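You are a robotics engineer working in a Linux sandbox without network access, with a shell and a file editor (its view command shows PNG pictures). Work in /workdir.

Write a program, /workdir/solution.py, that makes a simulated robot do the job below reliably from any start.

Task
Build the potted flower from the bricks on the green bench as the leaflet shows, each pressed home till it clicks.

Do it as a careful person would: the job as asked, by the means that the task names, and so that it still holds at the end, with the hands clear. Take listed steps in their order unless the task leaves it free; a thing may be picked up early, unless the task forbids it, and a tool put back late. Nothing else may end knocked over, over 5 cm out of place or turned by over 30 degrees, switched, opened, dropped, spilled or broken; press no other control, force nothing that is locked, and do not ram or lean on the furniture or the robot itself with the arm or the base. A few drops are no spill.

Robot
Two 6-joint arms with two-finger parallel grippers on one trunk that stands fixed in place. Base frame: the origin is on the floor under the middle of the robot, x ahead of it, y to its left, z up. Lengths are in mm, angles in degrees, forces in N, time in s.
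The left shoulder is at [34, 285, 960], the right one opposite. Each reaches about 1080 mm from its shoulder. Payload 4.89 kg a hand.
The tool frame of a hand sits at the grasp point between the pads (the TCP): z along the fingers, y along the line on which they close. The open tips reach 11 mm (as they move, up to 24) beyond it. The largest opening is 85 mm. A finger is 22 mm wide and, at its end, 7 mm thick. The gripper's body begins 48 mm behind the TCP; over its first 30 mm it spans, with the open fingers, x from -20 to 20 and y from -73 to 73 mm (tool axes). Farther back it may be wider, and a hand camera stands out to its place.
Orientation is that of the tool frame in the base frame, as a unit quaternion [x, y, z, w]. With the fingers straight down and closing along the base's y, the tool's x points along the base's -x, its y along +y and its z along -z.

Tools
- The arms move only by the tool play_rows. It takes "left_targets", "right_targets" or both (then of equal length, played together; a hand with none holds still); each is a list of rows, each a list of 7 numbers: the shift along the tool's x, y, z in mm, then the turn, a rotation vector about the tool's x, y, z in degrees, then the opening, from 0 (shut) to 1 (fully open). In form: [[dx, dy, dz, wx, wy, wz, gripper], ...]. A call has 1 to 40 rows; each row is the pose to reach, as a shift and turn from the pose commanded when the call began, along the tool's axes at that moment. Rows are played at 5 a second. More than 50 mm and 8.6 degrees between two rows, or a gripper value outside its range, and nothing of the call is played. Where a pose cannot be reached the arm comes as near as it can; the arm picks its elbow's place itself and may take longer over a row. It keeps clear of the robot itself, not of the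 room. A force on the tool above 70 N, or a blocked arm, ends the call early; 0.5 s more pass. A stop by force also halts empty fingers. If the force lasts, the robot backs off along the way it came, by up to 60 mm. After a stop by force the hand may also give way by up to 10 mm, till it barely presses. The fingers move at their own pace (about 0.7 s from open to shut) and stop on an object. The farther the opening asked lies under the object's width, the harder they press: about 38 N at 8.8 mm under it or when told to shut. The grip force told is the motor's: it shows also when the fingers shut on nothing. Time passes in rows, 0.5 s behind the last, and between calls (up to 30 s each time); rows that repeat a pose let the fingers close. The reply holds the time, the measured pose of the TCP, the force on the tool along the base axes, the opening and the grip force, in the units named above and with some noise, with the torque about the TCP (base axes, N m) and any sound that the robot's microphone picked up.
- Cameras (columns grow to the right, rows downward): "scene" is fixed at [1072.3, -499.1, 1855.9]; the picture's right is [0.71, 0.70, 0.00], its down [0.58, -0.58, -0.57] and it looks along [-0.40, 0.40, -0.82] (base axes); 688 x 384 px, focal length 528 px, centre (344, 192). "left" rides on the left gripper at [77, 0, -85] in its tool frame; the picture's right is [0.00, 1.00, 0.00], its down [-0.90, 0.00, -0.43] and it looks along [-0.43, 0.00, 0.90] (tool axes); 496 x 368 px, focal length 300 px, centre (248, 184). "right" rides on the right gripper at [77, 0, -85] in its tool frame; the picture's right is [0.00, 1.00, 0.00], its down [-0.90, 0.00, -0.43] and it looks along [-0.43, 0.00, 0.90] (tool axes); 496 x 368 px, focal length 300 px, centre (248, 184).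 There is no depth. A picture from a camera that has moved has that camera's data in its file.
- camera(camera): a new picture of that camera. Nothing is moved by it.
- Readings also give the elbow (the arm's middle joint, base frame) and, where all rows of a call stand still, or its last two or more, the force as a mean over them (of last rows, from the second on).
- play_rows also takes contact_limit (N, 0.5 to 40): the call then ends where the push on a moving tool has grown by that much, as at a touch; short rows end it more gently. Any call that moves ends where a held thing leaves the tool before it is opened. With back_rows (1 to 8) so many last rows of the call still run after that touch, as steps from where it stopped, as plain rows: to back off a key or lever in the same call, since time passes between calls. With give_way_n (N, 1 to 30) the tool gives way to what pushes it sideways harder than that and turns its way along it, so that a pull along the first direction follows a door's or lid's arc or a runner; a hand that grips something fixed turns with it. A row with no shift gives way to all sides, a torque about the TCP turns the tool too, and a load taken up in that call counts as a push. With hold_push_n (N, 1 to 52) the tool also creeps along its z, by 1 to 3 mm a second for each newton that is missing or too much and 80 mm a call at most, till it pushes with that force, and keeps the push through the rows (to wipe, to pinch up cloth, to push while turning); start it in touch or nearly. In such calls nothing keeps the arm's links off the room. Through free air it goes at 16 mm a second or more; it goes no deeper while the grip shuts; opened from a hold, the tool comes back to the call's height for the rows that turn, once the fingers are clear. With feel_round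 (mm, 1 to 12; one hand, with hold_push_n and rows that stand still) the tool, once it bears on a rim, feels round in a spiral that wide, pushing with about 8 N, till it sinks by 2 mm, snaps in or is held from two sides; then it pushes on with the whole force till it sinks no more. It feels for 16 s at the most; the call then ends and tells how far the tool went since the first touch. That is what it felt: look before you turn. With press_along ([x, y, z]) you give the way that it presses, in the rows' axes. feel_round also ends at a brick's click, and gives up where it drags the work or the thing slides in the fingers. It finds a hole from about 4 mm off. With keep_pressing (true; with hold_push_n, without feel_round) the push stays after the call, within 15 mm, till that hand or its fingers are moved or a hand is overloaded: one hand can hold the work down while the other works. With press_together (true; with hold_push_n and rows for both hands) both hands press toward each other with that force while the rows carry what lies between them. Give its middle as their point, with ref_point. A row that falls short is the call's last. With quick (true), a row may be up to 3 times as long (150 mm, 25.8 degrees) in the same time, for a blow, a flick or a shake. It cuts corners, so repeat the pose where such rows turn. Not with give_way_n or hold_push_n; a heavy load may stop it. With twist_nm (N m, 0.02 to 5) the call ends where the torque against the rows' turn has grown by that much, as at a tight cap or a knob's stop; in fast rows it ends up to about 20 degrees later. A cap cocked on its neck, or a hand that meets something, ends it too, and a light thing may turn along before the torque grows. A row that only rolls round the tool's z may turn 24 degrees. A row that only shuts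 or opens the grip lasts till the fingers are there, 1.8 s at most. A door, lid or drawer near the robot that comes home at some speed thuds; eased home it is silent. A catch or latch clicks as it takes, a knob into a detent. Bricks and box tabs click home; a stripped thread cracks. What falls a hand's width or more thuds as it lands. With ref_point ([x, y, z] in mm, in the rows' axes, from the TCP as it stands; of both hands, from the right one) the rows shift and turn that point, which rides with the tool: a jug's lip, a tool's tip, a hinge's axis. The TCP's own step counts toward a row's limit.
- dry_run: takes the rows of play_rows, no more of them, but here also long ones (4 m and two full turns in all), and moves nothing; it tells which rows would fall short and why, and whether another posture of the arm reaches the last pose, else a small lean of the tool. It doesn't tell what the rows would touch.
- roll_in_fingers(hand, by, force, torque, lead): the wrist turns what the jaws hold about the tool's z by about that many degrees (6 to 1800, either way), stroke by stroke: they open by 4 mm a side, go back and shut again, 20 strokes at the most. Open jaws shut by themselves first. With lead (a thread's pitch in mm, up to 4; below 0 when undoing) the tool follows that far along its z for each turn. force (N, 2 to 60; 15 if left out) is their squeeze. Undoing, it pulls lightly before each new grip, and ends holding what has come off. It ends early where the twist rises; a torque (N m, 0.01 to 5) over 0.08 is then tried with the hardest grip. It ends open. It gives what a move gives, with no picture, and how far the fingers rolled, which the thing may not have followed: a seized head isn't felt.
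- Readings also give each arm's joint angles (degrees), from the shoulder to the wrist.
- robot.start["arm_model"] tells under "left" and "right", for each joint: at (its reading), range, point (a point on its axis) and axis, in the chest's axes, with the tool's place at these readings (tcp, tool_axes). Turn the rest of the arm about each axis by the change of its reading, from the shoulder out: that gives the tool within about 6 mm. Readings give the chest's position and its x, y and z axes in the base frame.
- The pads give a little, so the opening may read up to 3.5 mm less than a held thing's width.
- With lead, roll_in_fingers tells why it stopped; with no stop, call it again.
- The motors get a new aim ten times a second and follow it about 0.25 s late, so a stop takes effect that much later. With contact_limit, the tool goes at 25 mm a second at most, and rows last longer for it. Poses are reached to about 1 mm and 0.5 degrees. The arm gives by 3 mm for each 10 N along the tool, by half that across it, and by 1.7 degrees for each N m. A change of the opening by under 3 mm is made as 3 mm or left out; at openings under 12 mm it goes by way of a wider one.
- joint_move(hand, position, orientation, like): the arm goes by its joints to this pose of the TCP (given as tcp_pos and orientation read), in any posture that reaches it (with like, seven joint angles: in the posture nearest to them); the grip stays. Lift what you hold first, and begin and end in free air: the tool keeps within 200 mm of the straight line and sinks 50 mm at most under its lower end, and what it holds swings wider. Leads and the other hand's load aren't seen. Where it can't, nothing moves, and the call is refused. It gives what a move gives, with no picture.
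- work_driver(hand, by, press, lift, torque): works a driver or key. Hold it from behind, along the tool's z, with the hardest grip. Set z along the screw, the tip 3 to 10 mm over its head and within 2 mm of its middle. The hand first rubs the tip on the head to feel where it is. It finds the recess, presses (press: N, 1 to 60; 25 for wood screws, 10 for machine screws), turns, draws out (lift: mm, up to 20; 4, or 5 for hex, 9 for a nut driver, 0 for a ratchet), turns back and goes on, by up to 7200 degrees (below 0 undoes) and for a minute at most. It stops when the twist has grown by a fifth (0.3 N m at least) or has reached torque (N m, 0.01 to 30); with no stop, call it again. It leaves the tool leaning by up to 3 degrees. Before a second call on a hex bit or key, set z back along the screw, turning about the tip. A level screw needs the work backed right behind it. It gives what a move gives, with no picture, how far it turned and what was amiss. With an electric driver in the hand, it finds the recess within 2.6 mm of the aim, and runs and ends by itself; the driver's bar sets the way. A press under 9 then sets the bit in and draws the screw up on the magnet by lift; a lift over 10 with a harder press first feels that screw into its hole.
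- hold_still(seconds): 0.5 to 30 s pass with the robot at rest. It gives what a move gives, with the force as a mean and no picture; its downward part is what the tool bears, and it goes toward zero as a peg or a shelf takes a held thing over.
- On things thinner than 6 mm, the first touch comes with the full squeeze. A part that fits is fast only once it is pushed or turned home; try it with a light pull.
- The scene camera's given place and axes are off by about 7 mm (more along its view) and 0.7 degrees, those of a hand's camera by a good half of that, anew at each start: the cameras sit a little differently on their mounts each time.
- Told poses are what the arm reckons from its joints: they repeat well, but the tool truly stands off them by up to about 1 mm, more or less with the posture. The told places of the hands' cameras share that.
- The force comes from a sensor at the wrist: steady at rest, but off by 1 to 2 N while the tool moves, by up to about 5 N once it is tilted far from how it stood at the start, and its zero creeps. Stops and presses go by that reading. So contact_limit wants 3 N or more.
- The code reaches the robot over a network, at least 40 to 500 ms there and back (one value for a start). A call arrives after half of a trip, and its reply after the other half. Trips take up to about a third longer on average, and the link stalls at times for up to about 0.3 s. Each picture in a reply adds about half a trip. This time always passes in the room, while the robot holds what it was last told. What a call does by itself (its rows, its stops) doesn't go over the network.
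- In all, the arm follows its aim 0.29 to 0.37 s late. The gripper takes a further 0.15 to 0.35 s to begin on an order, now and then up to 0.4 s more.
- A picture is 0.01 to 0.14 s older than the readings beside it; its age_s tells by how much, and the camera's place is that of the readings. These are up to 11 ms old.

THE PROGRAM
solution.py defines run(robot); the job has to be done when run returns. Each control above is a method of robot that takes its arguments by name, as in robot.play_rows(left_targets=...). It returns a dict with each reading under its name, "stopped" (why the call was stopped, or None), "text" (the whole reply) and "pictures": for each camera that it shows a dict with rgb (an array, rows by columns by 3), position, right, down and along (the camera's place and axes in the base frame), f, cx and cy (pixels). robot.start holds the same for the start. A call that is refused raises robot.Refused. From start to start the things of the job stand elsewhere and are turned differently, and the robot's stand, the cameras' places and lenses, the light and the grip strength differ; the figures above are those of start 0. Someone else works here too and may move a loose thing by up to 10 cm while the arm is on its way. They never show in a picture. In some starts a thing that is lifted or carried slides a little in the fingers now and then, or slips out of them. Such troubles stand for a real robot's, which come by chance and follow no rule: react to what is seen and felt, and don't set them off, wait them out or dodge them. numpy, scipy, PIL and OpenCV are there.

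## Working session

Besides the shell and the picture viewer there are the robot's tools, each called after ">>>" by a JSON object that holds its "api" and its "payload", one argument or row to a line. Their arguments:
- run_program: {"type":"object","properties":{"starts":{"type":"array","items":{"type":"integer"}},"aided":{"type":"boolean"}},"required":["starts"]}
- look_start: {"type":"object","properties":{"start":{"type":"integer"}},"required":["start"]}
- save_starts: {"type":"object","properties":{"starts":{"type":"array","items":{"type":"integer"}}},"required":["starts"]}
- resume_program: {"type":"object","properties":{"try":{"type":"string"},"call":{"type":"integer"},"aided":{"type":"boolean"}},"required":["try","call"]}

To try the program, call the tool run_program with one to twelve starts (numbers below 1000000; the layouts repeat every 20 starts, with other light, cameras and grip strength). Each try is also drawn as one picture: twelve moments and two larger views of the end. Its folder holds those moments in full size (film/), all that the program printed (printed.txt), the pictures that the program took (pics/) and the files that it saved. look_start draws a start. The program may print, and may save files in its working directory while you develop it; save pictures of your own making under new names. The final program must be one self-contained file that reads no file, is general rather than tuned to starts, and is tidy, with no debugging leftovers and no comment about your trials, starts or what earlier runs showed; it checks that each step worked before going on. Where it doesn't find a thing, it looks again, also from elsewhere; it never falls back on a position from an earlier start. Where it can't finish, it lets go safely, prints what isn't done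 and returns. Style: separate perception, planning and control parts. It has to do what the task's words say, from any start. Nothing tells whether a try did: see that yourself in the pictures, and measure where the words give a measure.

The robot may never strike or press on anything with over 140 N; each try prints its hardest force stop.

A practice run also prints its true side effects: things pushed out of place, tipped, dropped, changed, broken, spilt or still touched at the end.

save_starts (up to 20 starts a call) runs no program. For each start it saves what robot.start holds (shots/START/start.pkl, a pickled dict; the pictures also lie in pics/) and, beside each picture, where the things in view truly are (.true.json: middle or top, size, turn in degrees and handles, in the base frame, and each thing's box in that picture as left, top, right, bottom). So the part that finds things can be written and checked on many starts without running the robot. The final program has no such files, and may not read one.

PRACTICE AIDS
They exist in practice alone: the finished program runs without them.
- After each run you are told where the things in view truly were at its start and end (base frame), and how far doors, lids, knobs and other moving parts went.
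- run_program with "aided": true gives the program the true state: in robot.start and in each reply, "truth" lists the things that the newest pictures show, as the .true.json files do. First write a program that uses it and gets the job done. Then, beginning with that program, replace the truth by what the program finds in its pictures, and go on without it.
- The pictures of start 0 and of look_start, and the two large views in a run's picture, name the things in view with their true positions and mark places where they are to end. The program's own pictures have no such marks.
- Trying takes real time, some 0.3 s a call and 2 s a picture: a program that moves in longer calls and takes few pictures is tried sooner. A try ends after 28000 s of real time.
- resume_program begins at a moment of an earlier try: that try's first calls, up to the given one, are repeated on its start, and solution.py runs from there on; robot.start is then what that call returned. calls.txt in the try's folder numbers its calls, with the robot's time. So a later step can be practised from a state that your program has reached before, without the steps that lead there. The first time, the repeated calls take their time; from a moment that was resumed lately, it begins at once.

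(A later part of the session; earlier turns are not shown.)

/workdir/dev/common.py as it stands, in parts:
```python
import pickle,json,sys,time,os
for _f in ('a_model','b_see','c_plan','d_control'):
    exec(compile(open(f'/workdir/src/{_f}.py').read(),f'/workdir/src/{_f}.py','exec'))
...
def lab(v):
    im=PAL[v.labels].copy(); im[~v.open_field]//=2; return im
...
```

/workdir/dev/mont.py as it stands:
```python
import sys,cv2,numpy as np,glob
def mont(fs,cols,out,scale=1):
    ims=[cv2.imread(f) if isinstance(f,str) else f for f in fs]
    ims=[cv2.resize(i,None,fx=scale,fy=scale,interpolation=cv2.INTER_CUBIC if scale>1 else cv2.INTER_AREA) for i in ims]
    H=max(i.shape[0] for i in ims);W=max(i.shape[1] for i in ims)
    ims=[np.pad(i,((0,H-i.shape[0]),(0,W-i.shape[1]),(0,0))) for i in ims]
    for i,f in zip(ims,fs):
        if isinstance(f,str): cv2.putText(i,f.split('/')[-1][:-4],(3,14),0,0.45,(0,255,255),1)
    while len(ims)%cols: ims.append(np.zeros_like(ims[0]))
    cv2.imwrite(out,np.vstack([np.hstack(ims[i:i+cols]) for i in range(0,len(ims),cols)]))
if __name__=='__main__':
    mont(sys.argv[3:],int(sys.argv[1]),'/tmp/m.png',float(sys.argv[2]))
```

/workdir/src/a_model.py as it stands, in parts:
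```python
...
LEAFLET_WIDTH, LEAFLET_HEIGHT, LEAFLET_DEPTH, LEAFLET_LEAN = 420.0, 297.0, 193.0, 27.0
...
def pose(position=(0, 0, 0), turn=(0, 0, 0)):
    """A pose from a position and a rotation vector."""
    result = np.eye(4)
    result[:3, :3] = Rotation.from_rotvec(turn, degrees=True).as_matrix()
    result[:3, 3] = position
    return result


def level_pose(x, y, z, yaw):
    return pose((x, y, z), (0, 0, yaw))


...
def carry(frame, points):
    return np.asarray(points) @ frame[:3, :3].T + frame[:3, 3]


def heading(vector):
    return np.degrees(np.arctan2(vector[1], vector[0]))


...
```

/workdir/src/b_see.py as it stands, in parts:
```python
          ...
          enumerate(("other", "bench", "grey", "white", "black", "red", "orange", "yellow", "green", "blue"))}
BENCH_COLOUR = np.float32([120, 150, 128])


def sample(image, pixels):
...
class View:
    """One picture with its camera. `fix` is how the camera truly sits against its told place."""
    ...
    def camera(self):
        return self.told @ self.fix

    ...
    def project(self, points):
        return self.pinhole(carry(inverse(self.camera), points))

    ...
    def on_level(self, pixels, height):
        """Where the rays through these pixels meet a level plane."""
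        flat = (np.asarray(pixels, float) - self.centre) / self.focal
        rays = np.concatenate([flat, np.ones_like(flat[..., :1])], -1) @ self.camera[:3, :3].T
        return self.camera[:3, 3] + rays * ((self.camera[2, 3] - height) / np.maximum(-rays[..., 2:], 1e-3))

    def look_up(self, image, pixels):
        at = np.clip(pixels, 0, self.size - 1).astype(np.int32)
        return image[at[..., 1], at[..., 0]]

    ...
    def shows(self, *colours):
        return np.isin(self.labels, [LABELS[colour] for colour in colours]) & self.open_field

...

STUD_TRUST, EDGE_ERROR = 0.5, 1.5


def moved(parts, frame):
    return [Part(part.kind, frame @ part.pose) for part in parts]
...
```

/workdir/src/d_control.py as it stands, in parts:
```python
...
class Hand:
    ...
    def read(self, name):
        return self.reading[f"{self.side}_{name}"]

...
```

View /tmp/m1.png

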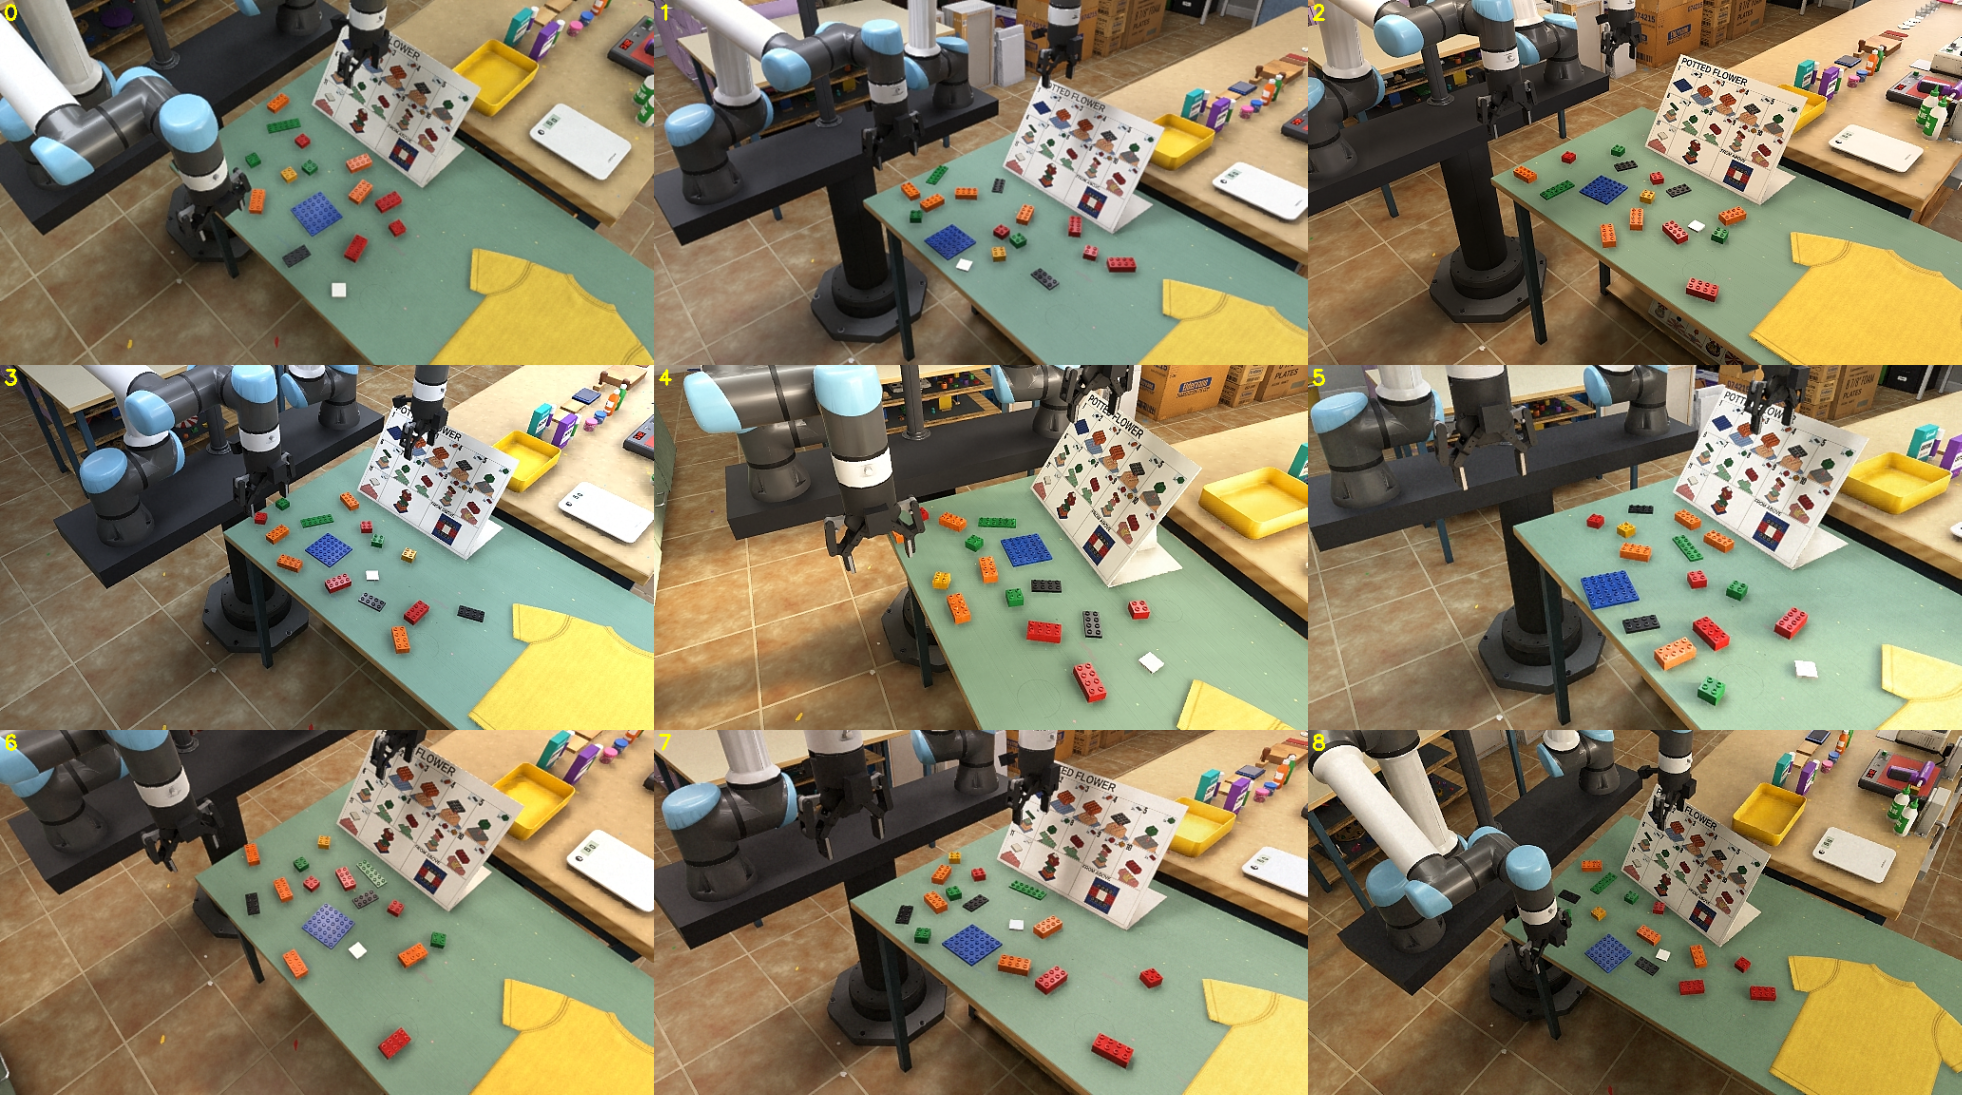

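View /tmp/m2.png

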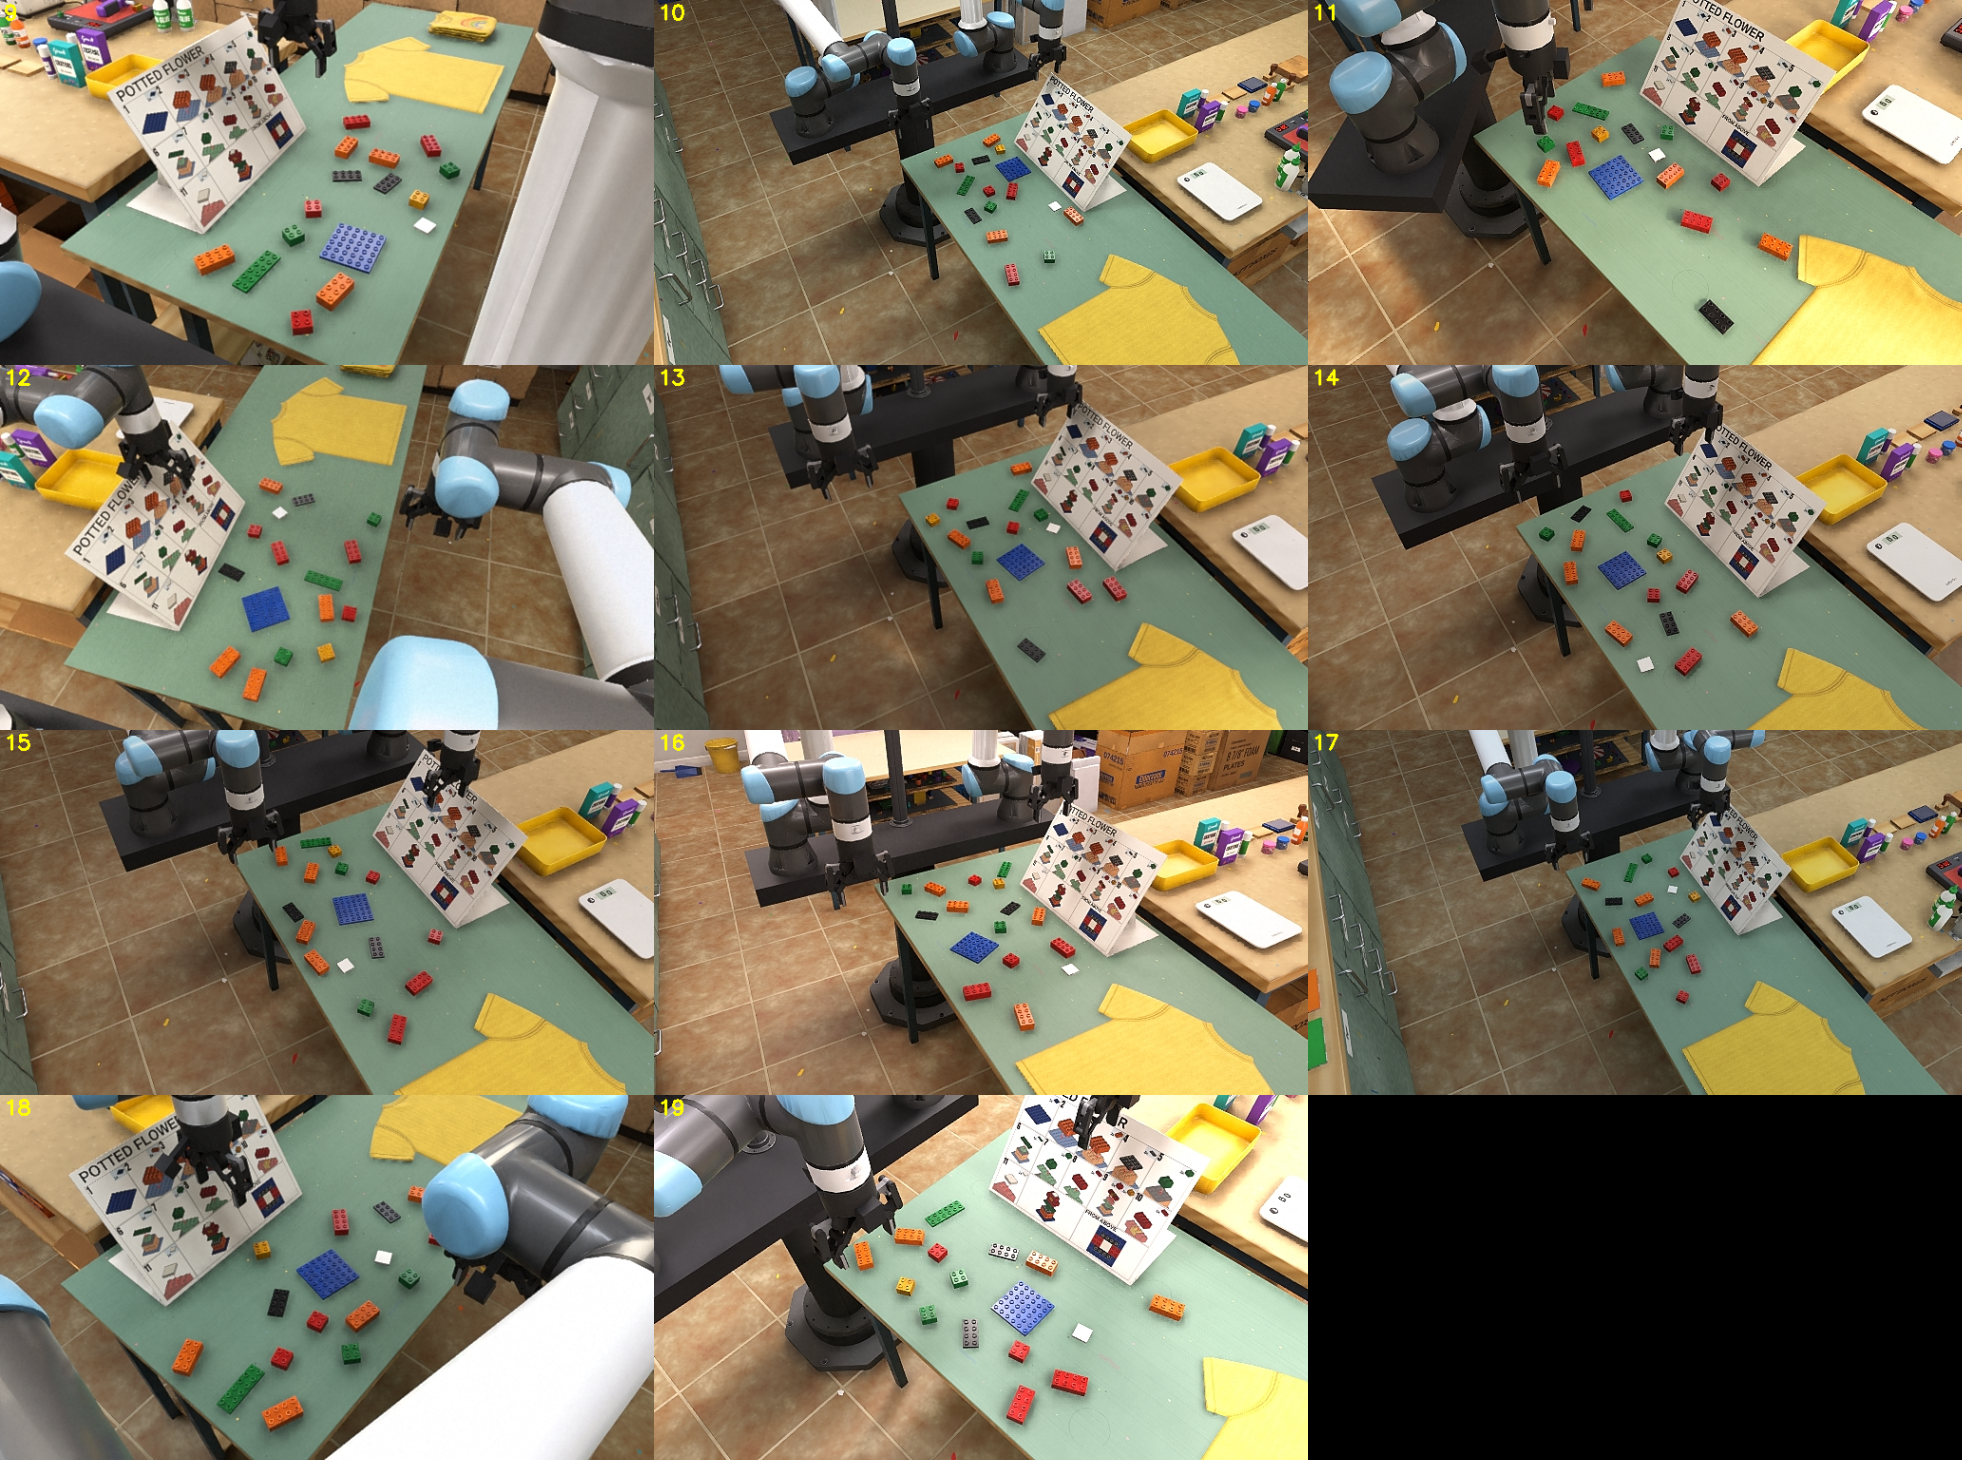

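View /tmp/m3.png

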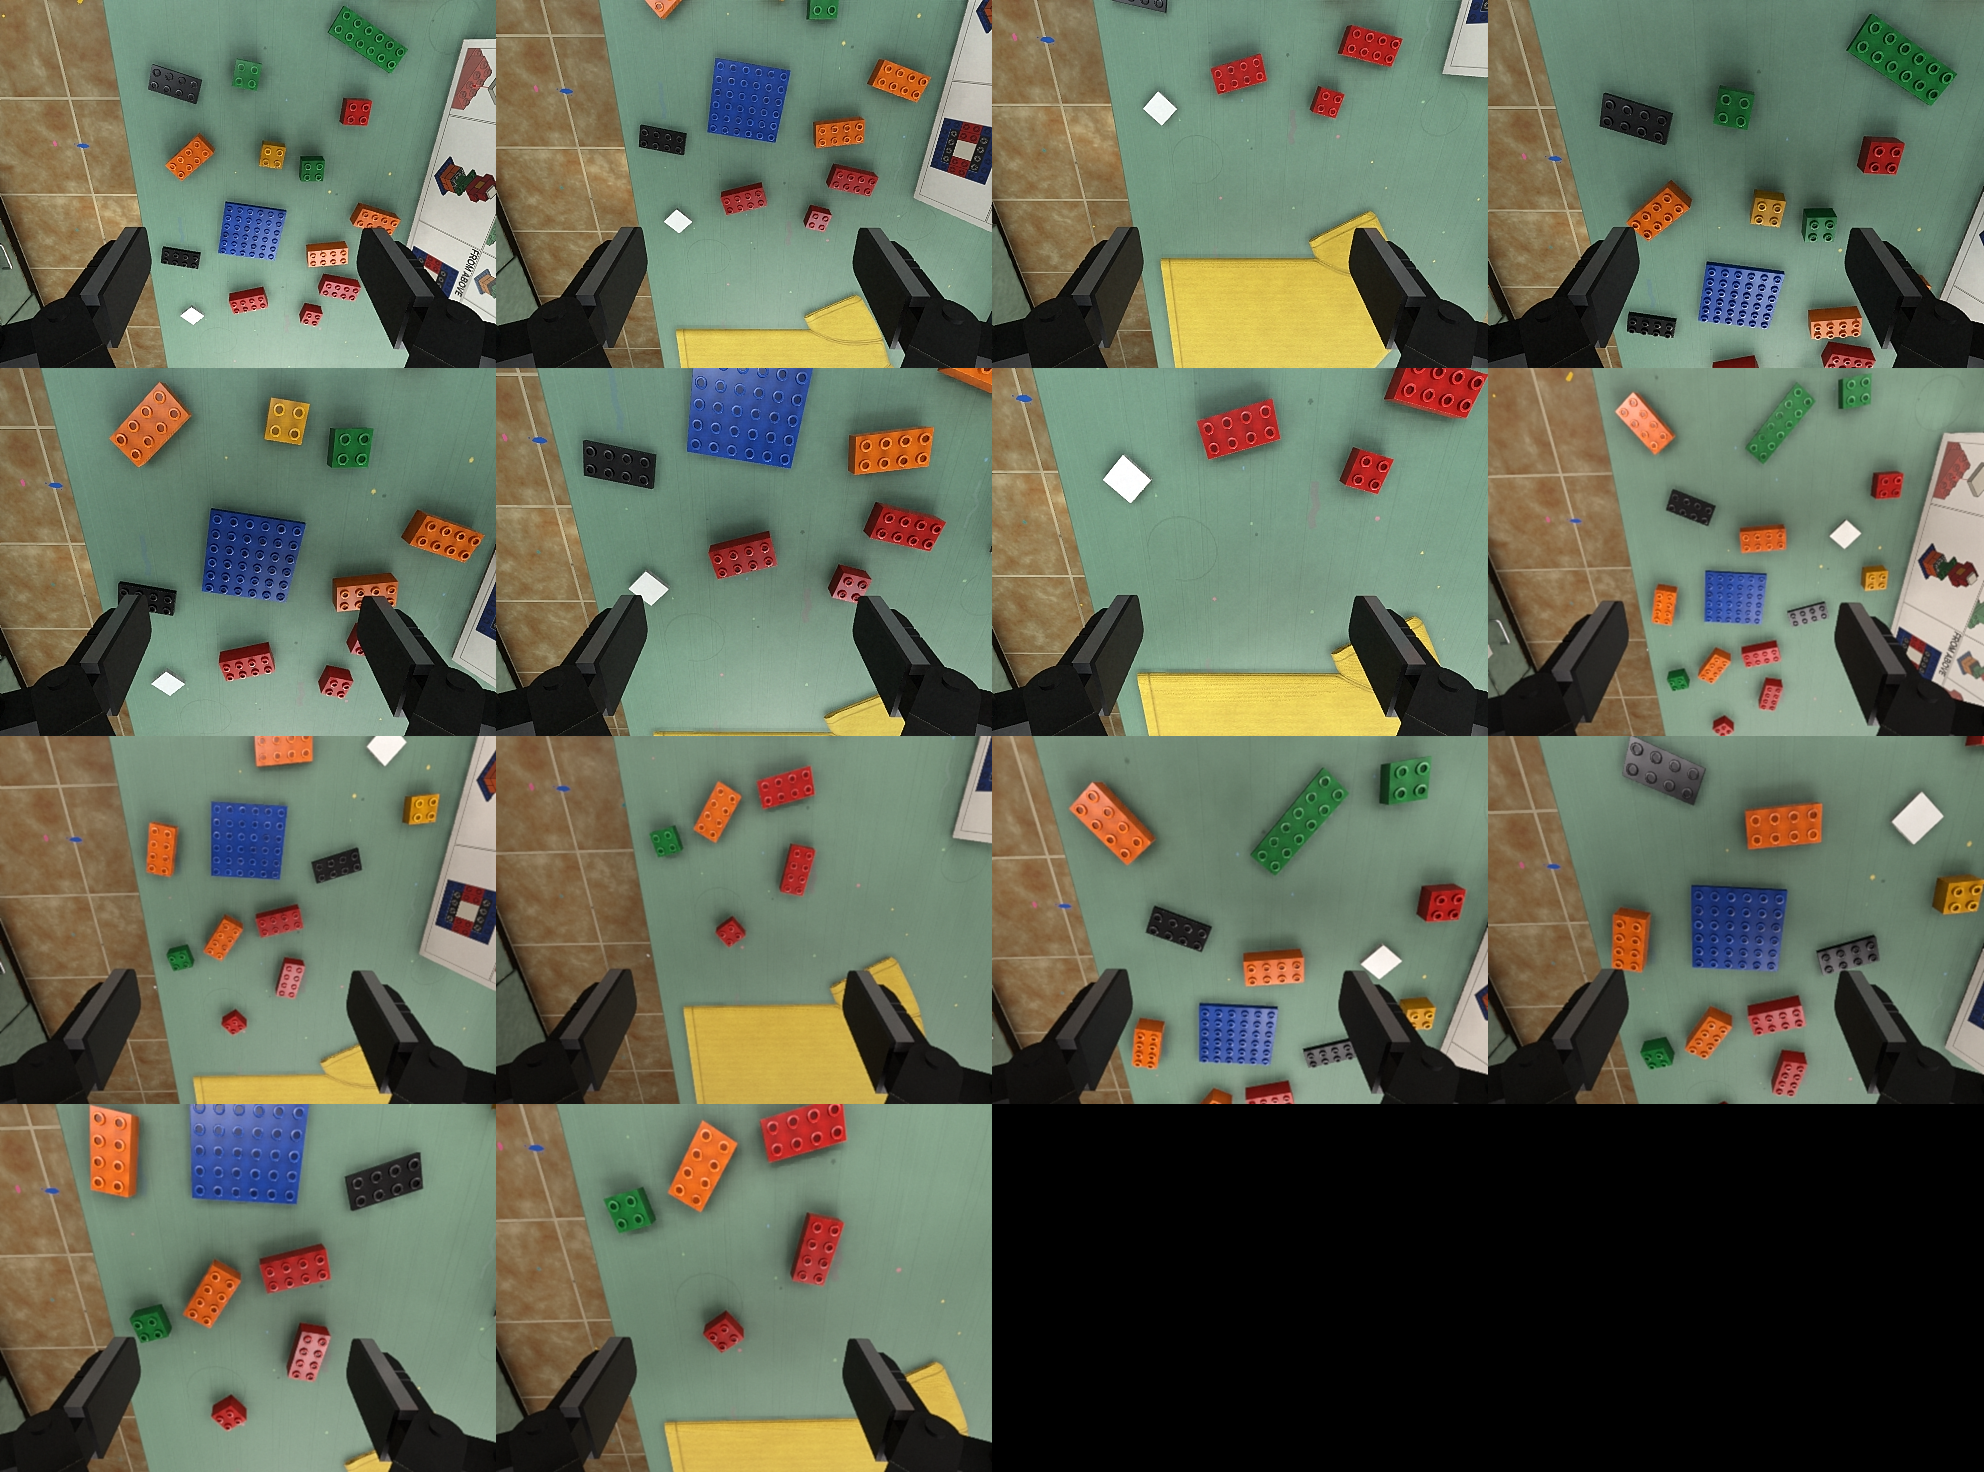

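```bash
cd /workdir; python3 - <<'E'
s=open('src/b_see.py').read()
s=s.replace('''STUD_TRUST, EDGE_ERROR = 0.5, 1.5


''','')
s=s.replace('''BENCH_COLOUR = np.float32([120, 150, 128])
''','''BENCH_COLOUR = np.float32([120, 150, 128])
STUD_TRUST, EDGE_ERROR = 0.5, 1.5
''')
open('src/b_see.py','w').write(s)
E
cat > src/b_see2.py <<'E'


@lru_cache(maxsize=None)
def leaflet_probes():
    """Points in the leaflet's frame, with what each earns if it shows paper and if it shows bench."""
    half, lean = LEAFLET_WIDTH / 2, pose(turn=(-LEAFLET_LEAN, 0, 0))
    across, up = np.linspace(25 - half, half - 25, 12), np.linspace(25, LEAFLET_HEIGHT - 25, 7)
    rows = [(*carry(lean, (x, 0, z)), 0.5, -0.5) for x in across[::2] for z in up[1::2]]
    for gap in (4, 10, 22):
        rows += [(*carry(lean, (x, 0, gap)), 1, -1) for x in across]
        rows += [(x, -gap, 0, -1, 1) for x in across]
        for side in (-1, 1):
            rows += [(*carry(lean, (side * (half - gap), 0, z)), 1, -1) for z in up]
            rows += [(*carry(lean, (side * (half + gap), 0, z)), -0.5, 0.3) for z in up]
    return np.array(rows, np.float32)


def leaflet_scores(views, trials, bench):
    """How well each trial (x, y, yaw of the leaflet's lower edge) parts paper from bench, summed over the views."""
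    probes = leaflet_probes()
    turn = np.exp(1j * np.radians(trials[:, 2:]))
    flat = (trials[:, :1] + 1j * trials[:, 1:2]) + turn * (probes[:, 0] + 1j * probes[:, 1])
    points = np.stack([flat.real, flat.imag, np.broadcast_to(probes[:, 2] + bench, flat.shape)], -1)
    total = np.zeros(len(trials))
    for view in views:
        pixels = view.project(points)
        earned = (view.look_up(view.shows("white", "grey"), pixels) @ probes[:, 3]
                  + view.look_up(view.shows("bench"), pixels) @ probes[:, 4])
        faces_camera = ((view.camera[:2, 3] @ (1, 1j) - trials[:, :2] @ (1, 1j)) / turn[:, 0]).imag < \
            (view.camera[2, 3] - bench) * np.tan(np.radians(LEAFLET_LEAN))
        total += earned * faces_camera * (1.0 if view.opening is not None else 0.5)
    return total / np.maximum(probes[:, 3:].max(1), 0).sum()


def find_leaflet(views, bench):
    """The leaflet's pose and the best share of its outline that one view bears out."""
    seeds = []
    for view in views:
        spread = np.ones((5, 5), np.uint8)
        paper = cv2.morphologyEx(np.uint8(view.shows("white", "grey")), cv2.MORPH_OPEN, np.ones((3, 3), np.uint8))
        border = cv2.dilate(paper, spread) & cv2.erode(np.uint8(view.shows("bench")), np.ones((2, 2), np.uint8))
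        seeds.append(view.on_level(np.argwhere(border)[:, ::-1], bench)[:, :2])
    seeds = np.unique(np.round(np.vstack(seeds) / 20), axis=0) * 20
    seeds = seeds[np.linalg.norm(seeds, axis=1) < 1500]
    if not len(seeds):
        return None, 0.0
    trials = [np.c_[seeds, np.full(len(seeds), yaw)] for yaw in range(0, 360, 6)]
    scores = np.concatenate([leaflet_scores(views, batch, bench) for batch in trials])
    best = np.vstack(trials)[scores.argmax()]
    for shift, turn in ((12, 2.0), (5, 1.0), (2, 0.4)):
        ticks = np.arange(-4, 5)
        trials = best + np.stack(np.meshgrid(ticks * shift, ticks * shift, ticks * turn), -1).reshape(-1, 3)
        best = trials[leaflet_scores(views, trials, bench).argmax()]
    share = max(leaflet_scores([view], best[None], bench)[0] / (1.0 if view.opening is not None else 0.5)
                for view in views)
    return level_pose(best[0], best[1], bench, best[2]), share
E
sed -i "s/('a_model','b_see','c_plan','d_control')/('a_model','b_see','b_see2','c_plan','d_control')/" dev/common.py
cat > dev/t_leaf.py <<'E'
exec(open('/workdir/dev/common.py').read())
old=json.load(open('/workdir/dev/leaf.json'));ims=[];out={}
for s in range(20):
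    st=pickle.load(open(f'/workdir/shots/{s}/start.pkl','rb'));v=View(st['pictures']['scene'])
    t=time.time();f,sh=find_leaflet([v],740)
    print(s,f[:2,3],round(heading(f[:3,0]),1),round(sh,2),np.round(old[str(s)]),round(time.time()-t,1))
    im=lab(v); 
    c=carry(f@pose(turn=(-27,0,0)),[(-210,0,0),(210,0,0),(210,0,297),(-210,0,297)])
    cv2.polylines(im,[np.int32(v.project(c))],True,(255,0,0),2);ims.append(im);out[s]=[*f[:2,3],heading(f[:3,0])]
json.dump(out,open('/workdir/dev/leaf2.json','w'))
mont(ims,4,'/tmp/m.png',0.7)
E
cd dev; python3 t_leaf.py
```

```text
0 [512. 215.] 0.0 0.75 [508. 222.  -1.] 0.2
1 [660. 315.] -0.6 0.79 [656. 316.  -0.] 0.2
2 [753. 316.] -1.4 0.8 [747. 316.  -2.] 0.2
3 [551. 210.] -0.4 0.8 [545. 212.  -1.] 0.1
4 [488. 180.] -4.4 0.77 [480. 179.  -5.] 0.2
5 [606. 260.] -2.2 0.76 [605. 256.  -3.] 0.2
6 [673. 161.] 0.4 0.8 [668. 164.   1.] 0.1
7 [592. 173.] 0.0 0.72 [586. 172.  -2.] 0.2
8 [309. 339.] -71.6 0.6 [574. 112. -13.] 0.2
9 [599. 270.] 1.2 0.79 [608. 274.   0.] 0.2
10 [698. 238.] 0.6 0.78 [689. 239.   0.] 0.2
11 [ 738. -311.] -45.2 0.79 [ 624. -184.  -47.] 0.2
12 [599. 220.] -1.0 0.81 [602. 223.  -0.] 0.2
13 [700. 172.] 4.0 0.78 [691. 172.   3.] 0.2
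14 [619. 160.] 0.2 0.74 [615. 164.   0.] 0.2
15 [603. 165.] -0.4 0.78 [595. 168.  -0.] 0.2
16 [642. 227.] 2.4 0.78 [633. 225.   1.] 0.2
17 [593. 192.] -1.0 0.73 [584. 193.  -2.] 0.2
18 [605. 169.] 0.2 0.81 [612. 173.   1.] 0.2
19 [635. 322.] 1.4 0.81 [629. 322.   1.] 0.2
```

View /tmp/m.png

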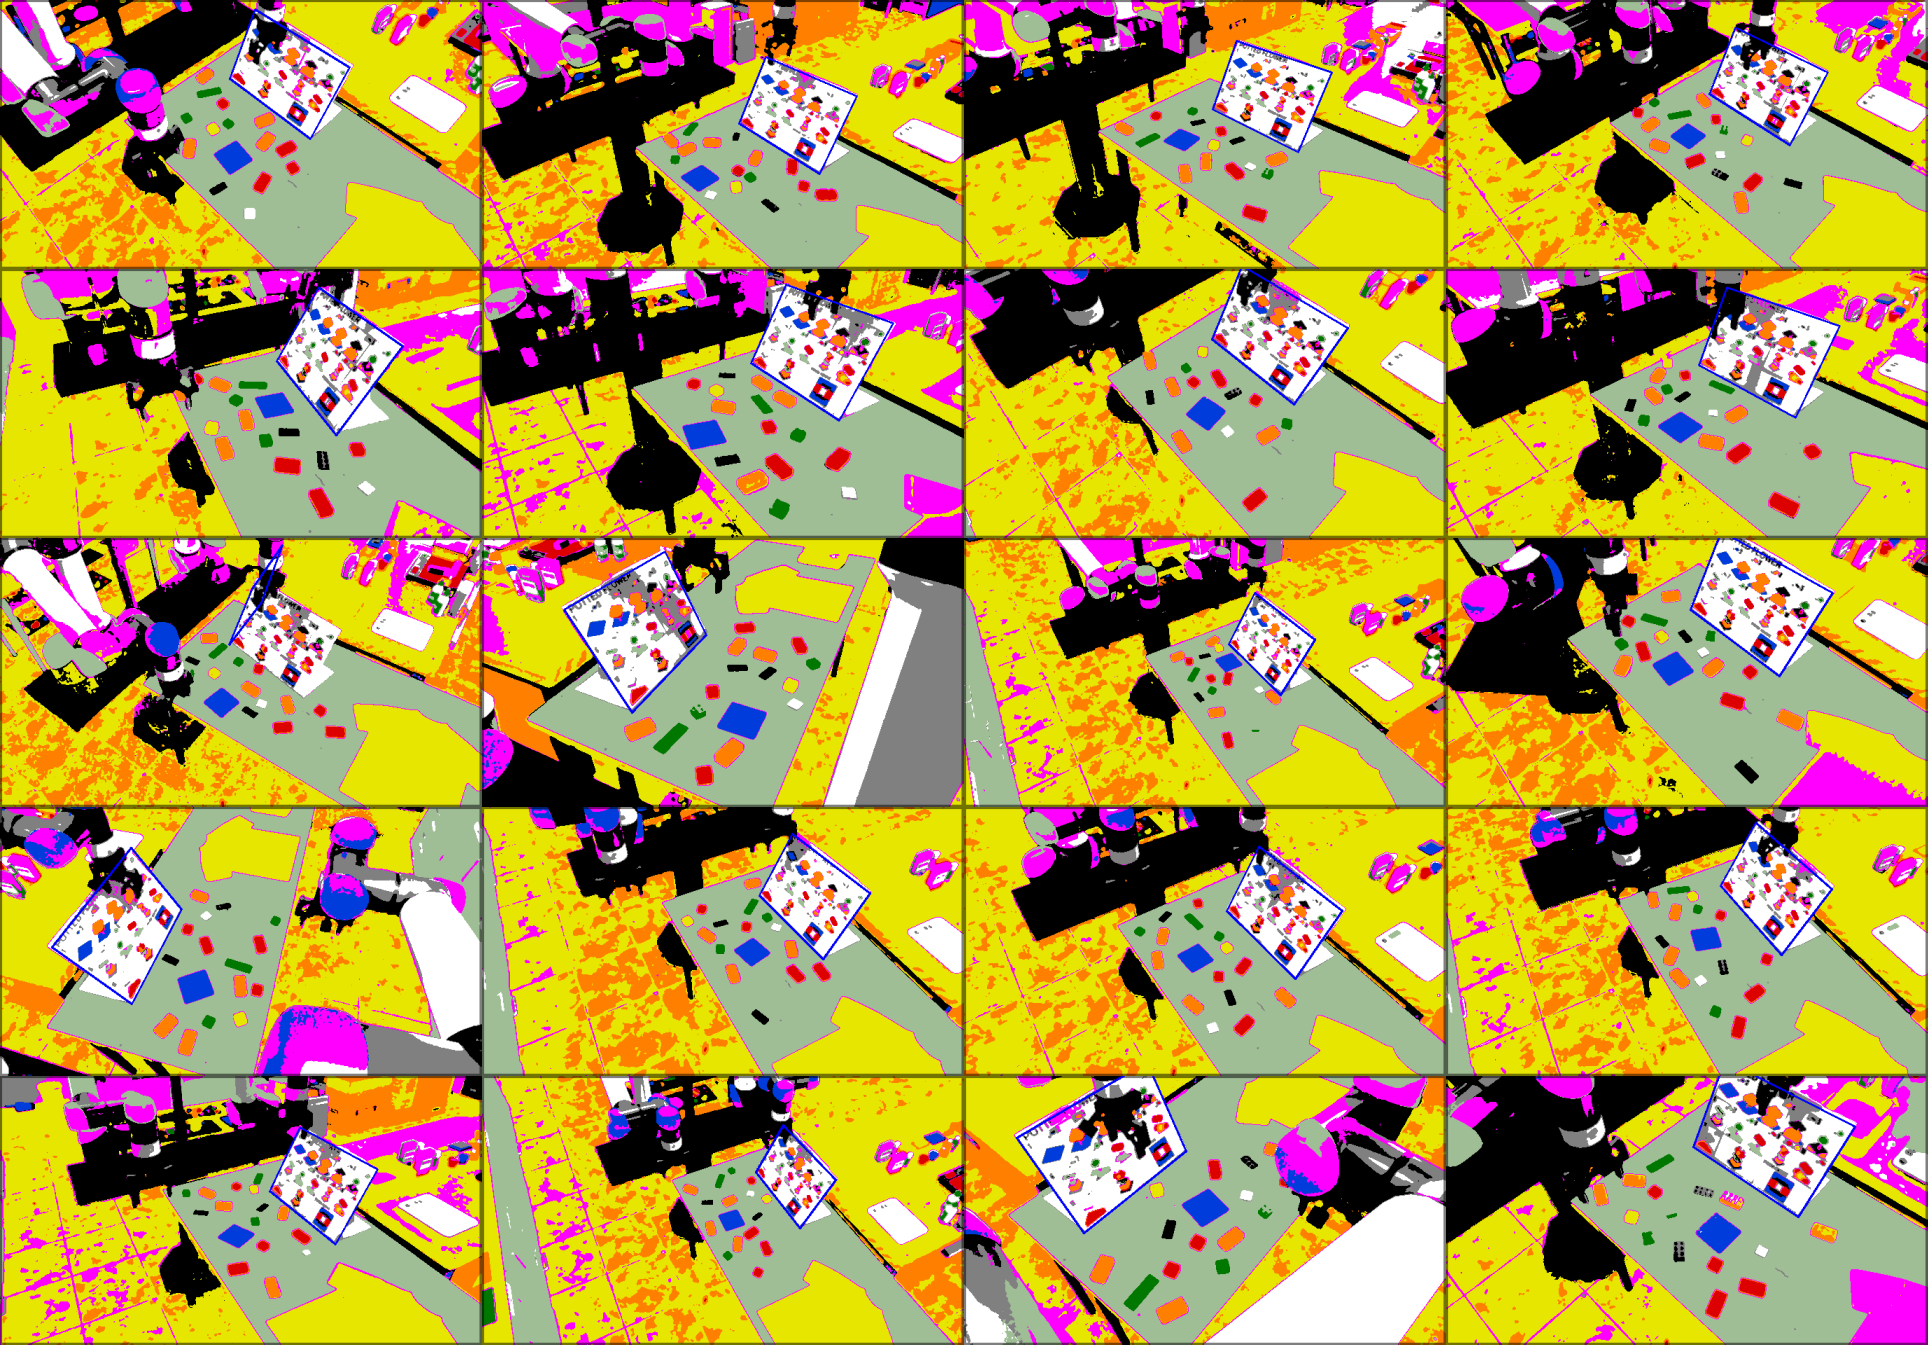

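```bash
cd /workdir; cat > src/b_see2.py <<'E'


@lru_cache(maxsize=None)
def leaflet_probes():
    """Points in the leaflet's frame, with what each earns if it shows paper and if it shows bench."""
    half, lean = LEAFLET_WIDTH / 2, pose(turn=(-LEAFLET_LEAN, 0, 0))
    across, up = np.linspace(25 - half, half - 25, 12), np.linspace(25, LEAFLET_HEIGHT - 25, 7)
    rows = [(*carry(lean, (x, 0, z)), 0.5, -0.5) for x in across[::2] for z in up[1::2]]
    for gap in (4, 10, 22):
        rows += [(*carry(lean, (x, 0, gap)), 1, -1) for x in across]
        rows += [(x, -gap, 0, -1, 1) for x in across]
        for side in (-1, 1):
            rows += [(*carry(lean, (side * (half - gap), 0, z)), 1, -1) for z in up]
            rows += [(*carry(lean, (side * (half + gap), 0, z)), -0.5, 0.3) for z in up]
    return np.array(rows, np.float32)


def leaflet_scores(view, trials, bench):
    """How well each trial (x, y, yaw of the leaflet's lower edge) parts paper from bench, up to 1."""
    probes = leaflet_probes()
    foot, turn = trials[:, :2] @ (1, 1j), np.exp(1j * np.radians(trials[:, 2]))
    flat = foot[:, None] + turn[:, None] * (probes[:, :2] @ (1, 1j))
    pixels = view.project(np.stack([flat.real, flat.imag, np.broadcast_to(probes[:, 2] + bench, flat.shape)], -1))
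    earned = (view.look_up(view.shows("white", "grey"), pixels) @ probes[:, 3]
              + view.look_up(view.shows("bench"), pixels) @ probes[:, 4])
    eye = (view.camera[:2, 3] @ (1, 1j) - foot) / turn
    height, lean = view.camera[2, 3] - bench, np.radians(LEAFLET_LEAN)
    facing = (height * np.sin(lean) - eye.imag * np.cos(lean)) / np.hypot(np.abs(eye), height)
    return earned * np.clip(facing / 0.35, 0, 1) / np.maximum(probes[:, 3:].max(1), 0).sum()


def find_leaflet(views, bench):
    """The leaflet's pose and the largest share of its outline that one view bears out."""
    def scores(trials):
        return sum(leaflet_scores(view, trials, bench) * (0.5 if view.opening is None else 1) for view in views)

    seeds = []
    for view in views:
        paper = cv2.morphologyEx(np.uint8(view.shows("white", "grey")), cv2.MORPH_OPEN, np.ones((3, 3), np.uint8))
        border = (cv2.dilate(paper, np.ones((9, 9), np.uint8)) > 0) & view.shows("bench")
        seeds.append(view.on_level(np.argwhere(border)[:, ::-1], bench)[:, :2])
    seeds = np.unique(np.round(np.vstack(seeds) / 20), axis=0) * 20
    seeds = seeds[np.linalg.norm(seeds, axis=1) < 1500]
    if not len(seeds):
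        return None, 0.0
    batches = [np.c_[seeds, np.full(len(seeds), yaw)] for yaw in range(0, 360, 6)]
    best = np.vstack(batches)[np.concatenate([scores(batch) for batch in batches]).argmax()]
    for shift, turn in ((12, 2.0), (5, 1.0), (2, 0.4)):
        ticks = np.arange(-4, 5)
        trials = best + np.stack(np.meshgrid(ticks * shift, ticks * shift, ticks * turn), -1).reshape(-1, 3)
        best = trials[scores(trials).argmax()]
    return level_pose(*best[:2], bench, best[2]), max(leaflet_scores(view, best[None], bench)[0] for view in views)
E
cd dev; python3 t_leaf.py | tr '\n' ';'
cat > t_leaf2.py <<'E'
exec(open('/workdir/dev/common.py').read())
ims=[]
for s in (0,17):
    L=pickle.load(open(f'/workdir/runs/008_start{s}/log.pkl','rb'))
    V=[View(e['pic'],opening=85) for e in L if e['tag'] in('survey','survey2')]
    S=View(L[0]['pic'])
    for vs in ([S],V[:1],V[:3],V,[S]+V[:1],[S]+V):
        t=time.time();f,sh=find_leaflet(vs,740);print(s,len(vs),f[:2,3],round(heading(f[:3,0]),1),round(sh,2),round(time.time()-t,1))
    for v in [S]+V[:3]:
        im=np.uint8(v.rgb[...,::-1]).copy()
        c=carry(f@pose(turn=(-27,0,0)),[(-210,0,0),(210,0,0),(210,0,297),(-210,0,297)])
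        cv2.polylines(im,[np.int32(v.project(c))],True,(255,0,0),1);ims.append(im)
    print([t for t in L[0]['truth'] if 'leaf' in t['name']])
mont(ims,4,'/tmp/m.png',0.7)
E
python3 t_leaf2.py
```

```text
0 [512. 215.] 0.0 0.75 [508. 222.  -1.] 0.2;1 [660. 315.] -0.6 0.79 [656. 316.  -0.] 0.2;2 [753. 316.] -1.4 0.8 [747. 316.  -2.] 0.2;3 [551. 210.] -0.4 0.8 [545. 212.  -1.] 0.2;4 [488. 180.] -4.4 0.77 [480. 179.  -5.] 0.2;5 [606. 260.] -2.2 0.76 [605. 256.  -3.] 0.2;6 [673. 161.] 0.4 0.8 [668. 164.   1.] 0.2;7 [592. 173.] 0.0 0.72 [586. 172.  -2.] 0.2;8 [580. 109.] -12.6 0.75 [574. 112. -13.] 0.2;9 [598. 269.] 0.4 0.79 [608. 274.   0.] 0.2;10 [698. 238.] 0.6 0.78 [689. 239.   0.] 0.2;11 [ 738. -311.] -45.2 0.79 [ 624. -184.  -47.] 0.2;12 [599. 220.] -1.0 0.81 [602. 223.  -0.] 0.2;13 [700. 172.] 3.8 0.78 [691. 172.   3.] 0.2;14 [619. 160.] 0.2 0.74 [615. 164.   0.] 0.2;15 [603. 165.] -0.4 0.78 [595. 168.  -0.] 0.2;16 [642. 227.] 2.4 0.78 [633. 225.   1.] 0.3;17 [593. 192.] -1.0 0.73 [584. 193.  -2.] 0.2;18 [605. 169.] 0.2 0.81 [612. 173.   1.] 0.2;19 [635. 322.] 1.4 0.81 [629. 322.   1.] 0.3;0 1 [514. 217.] -0.4 0.77 0.2
0 1 [405. 228.] 0.0 0.44 0.1
0 3 [526. 228.] 0.0 0.4 0.4
0 7 [525. 227.] 0.0 0.39 0.8
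0 2 [511. 232.] 1.6 0.39 0.3
0 8 [526. 227.] 0.0 0.4 1.5
[]
17 1 [592. 190.] -1.0 0.76 0.3
17 1 [474. 173.] -0.2 0.44 0.1
17 3 [605. 173.] -0.0 0.41 0.4
17 7 [674. 172.] -0.8 0.34 1.0
17 2 [596. 173.] -1.8 0.41 0.5
17 8 [598. 173.] -1.4 0.41 1.9
[]
```

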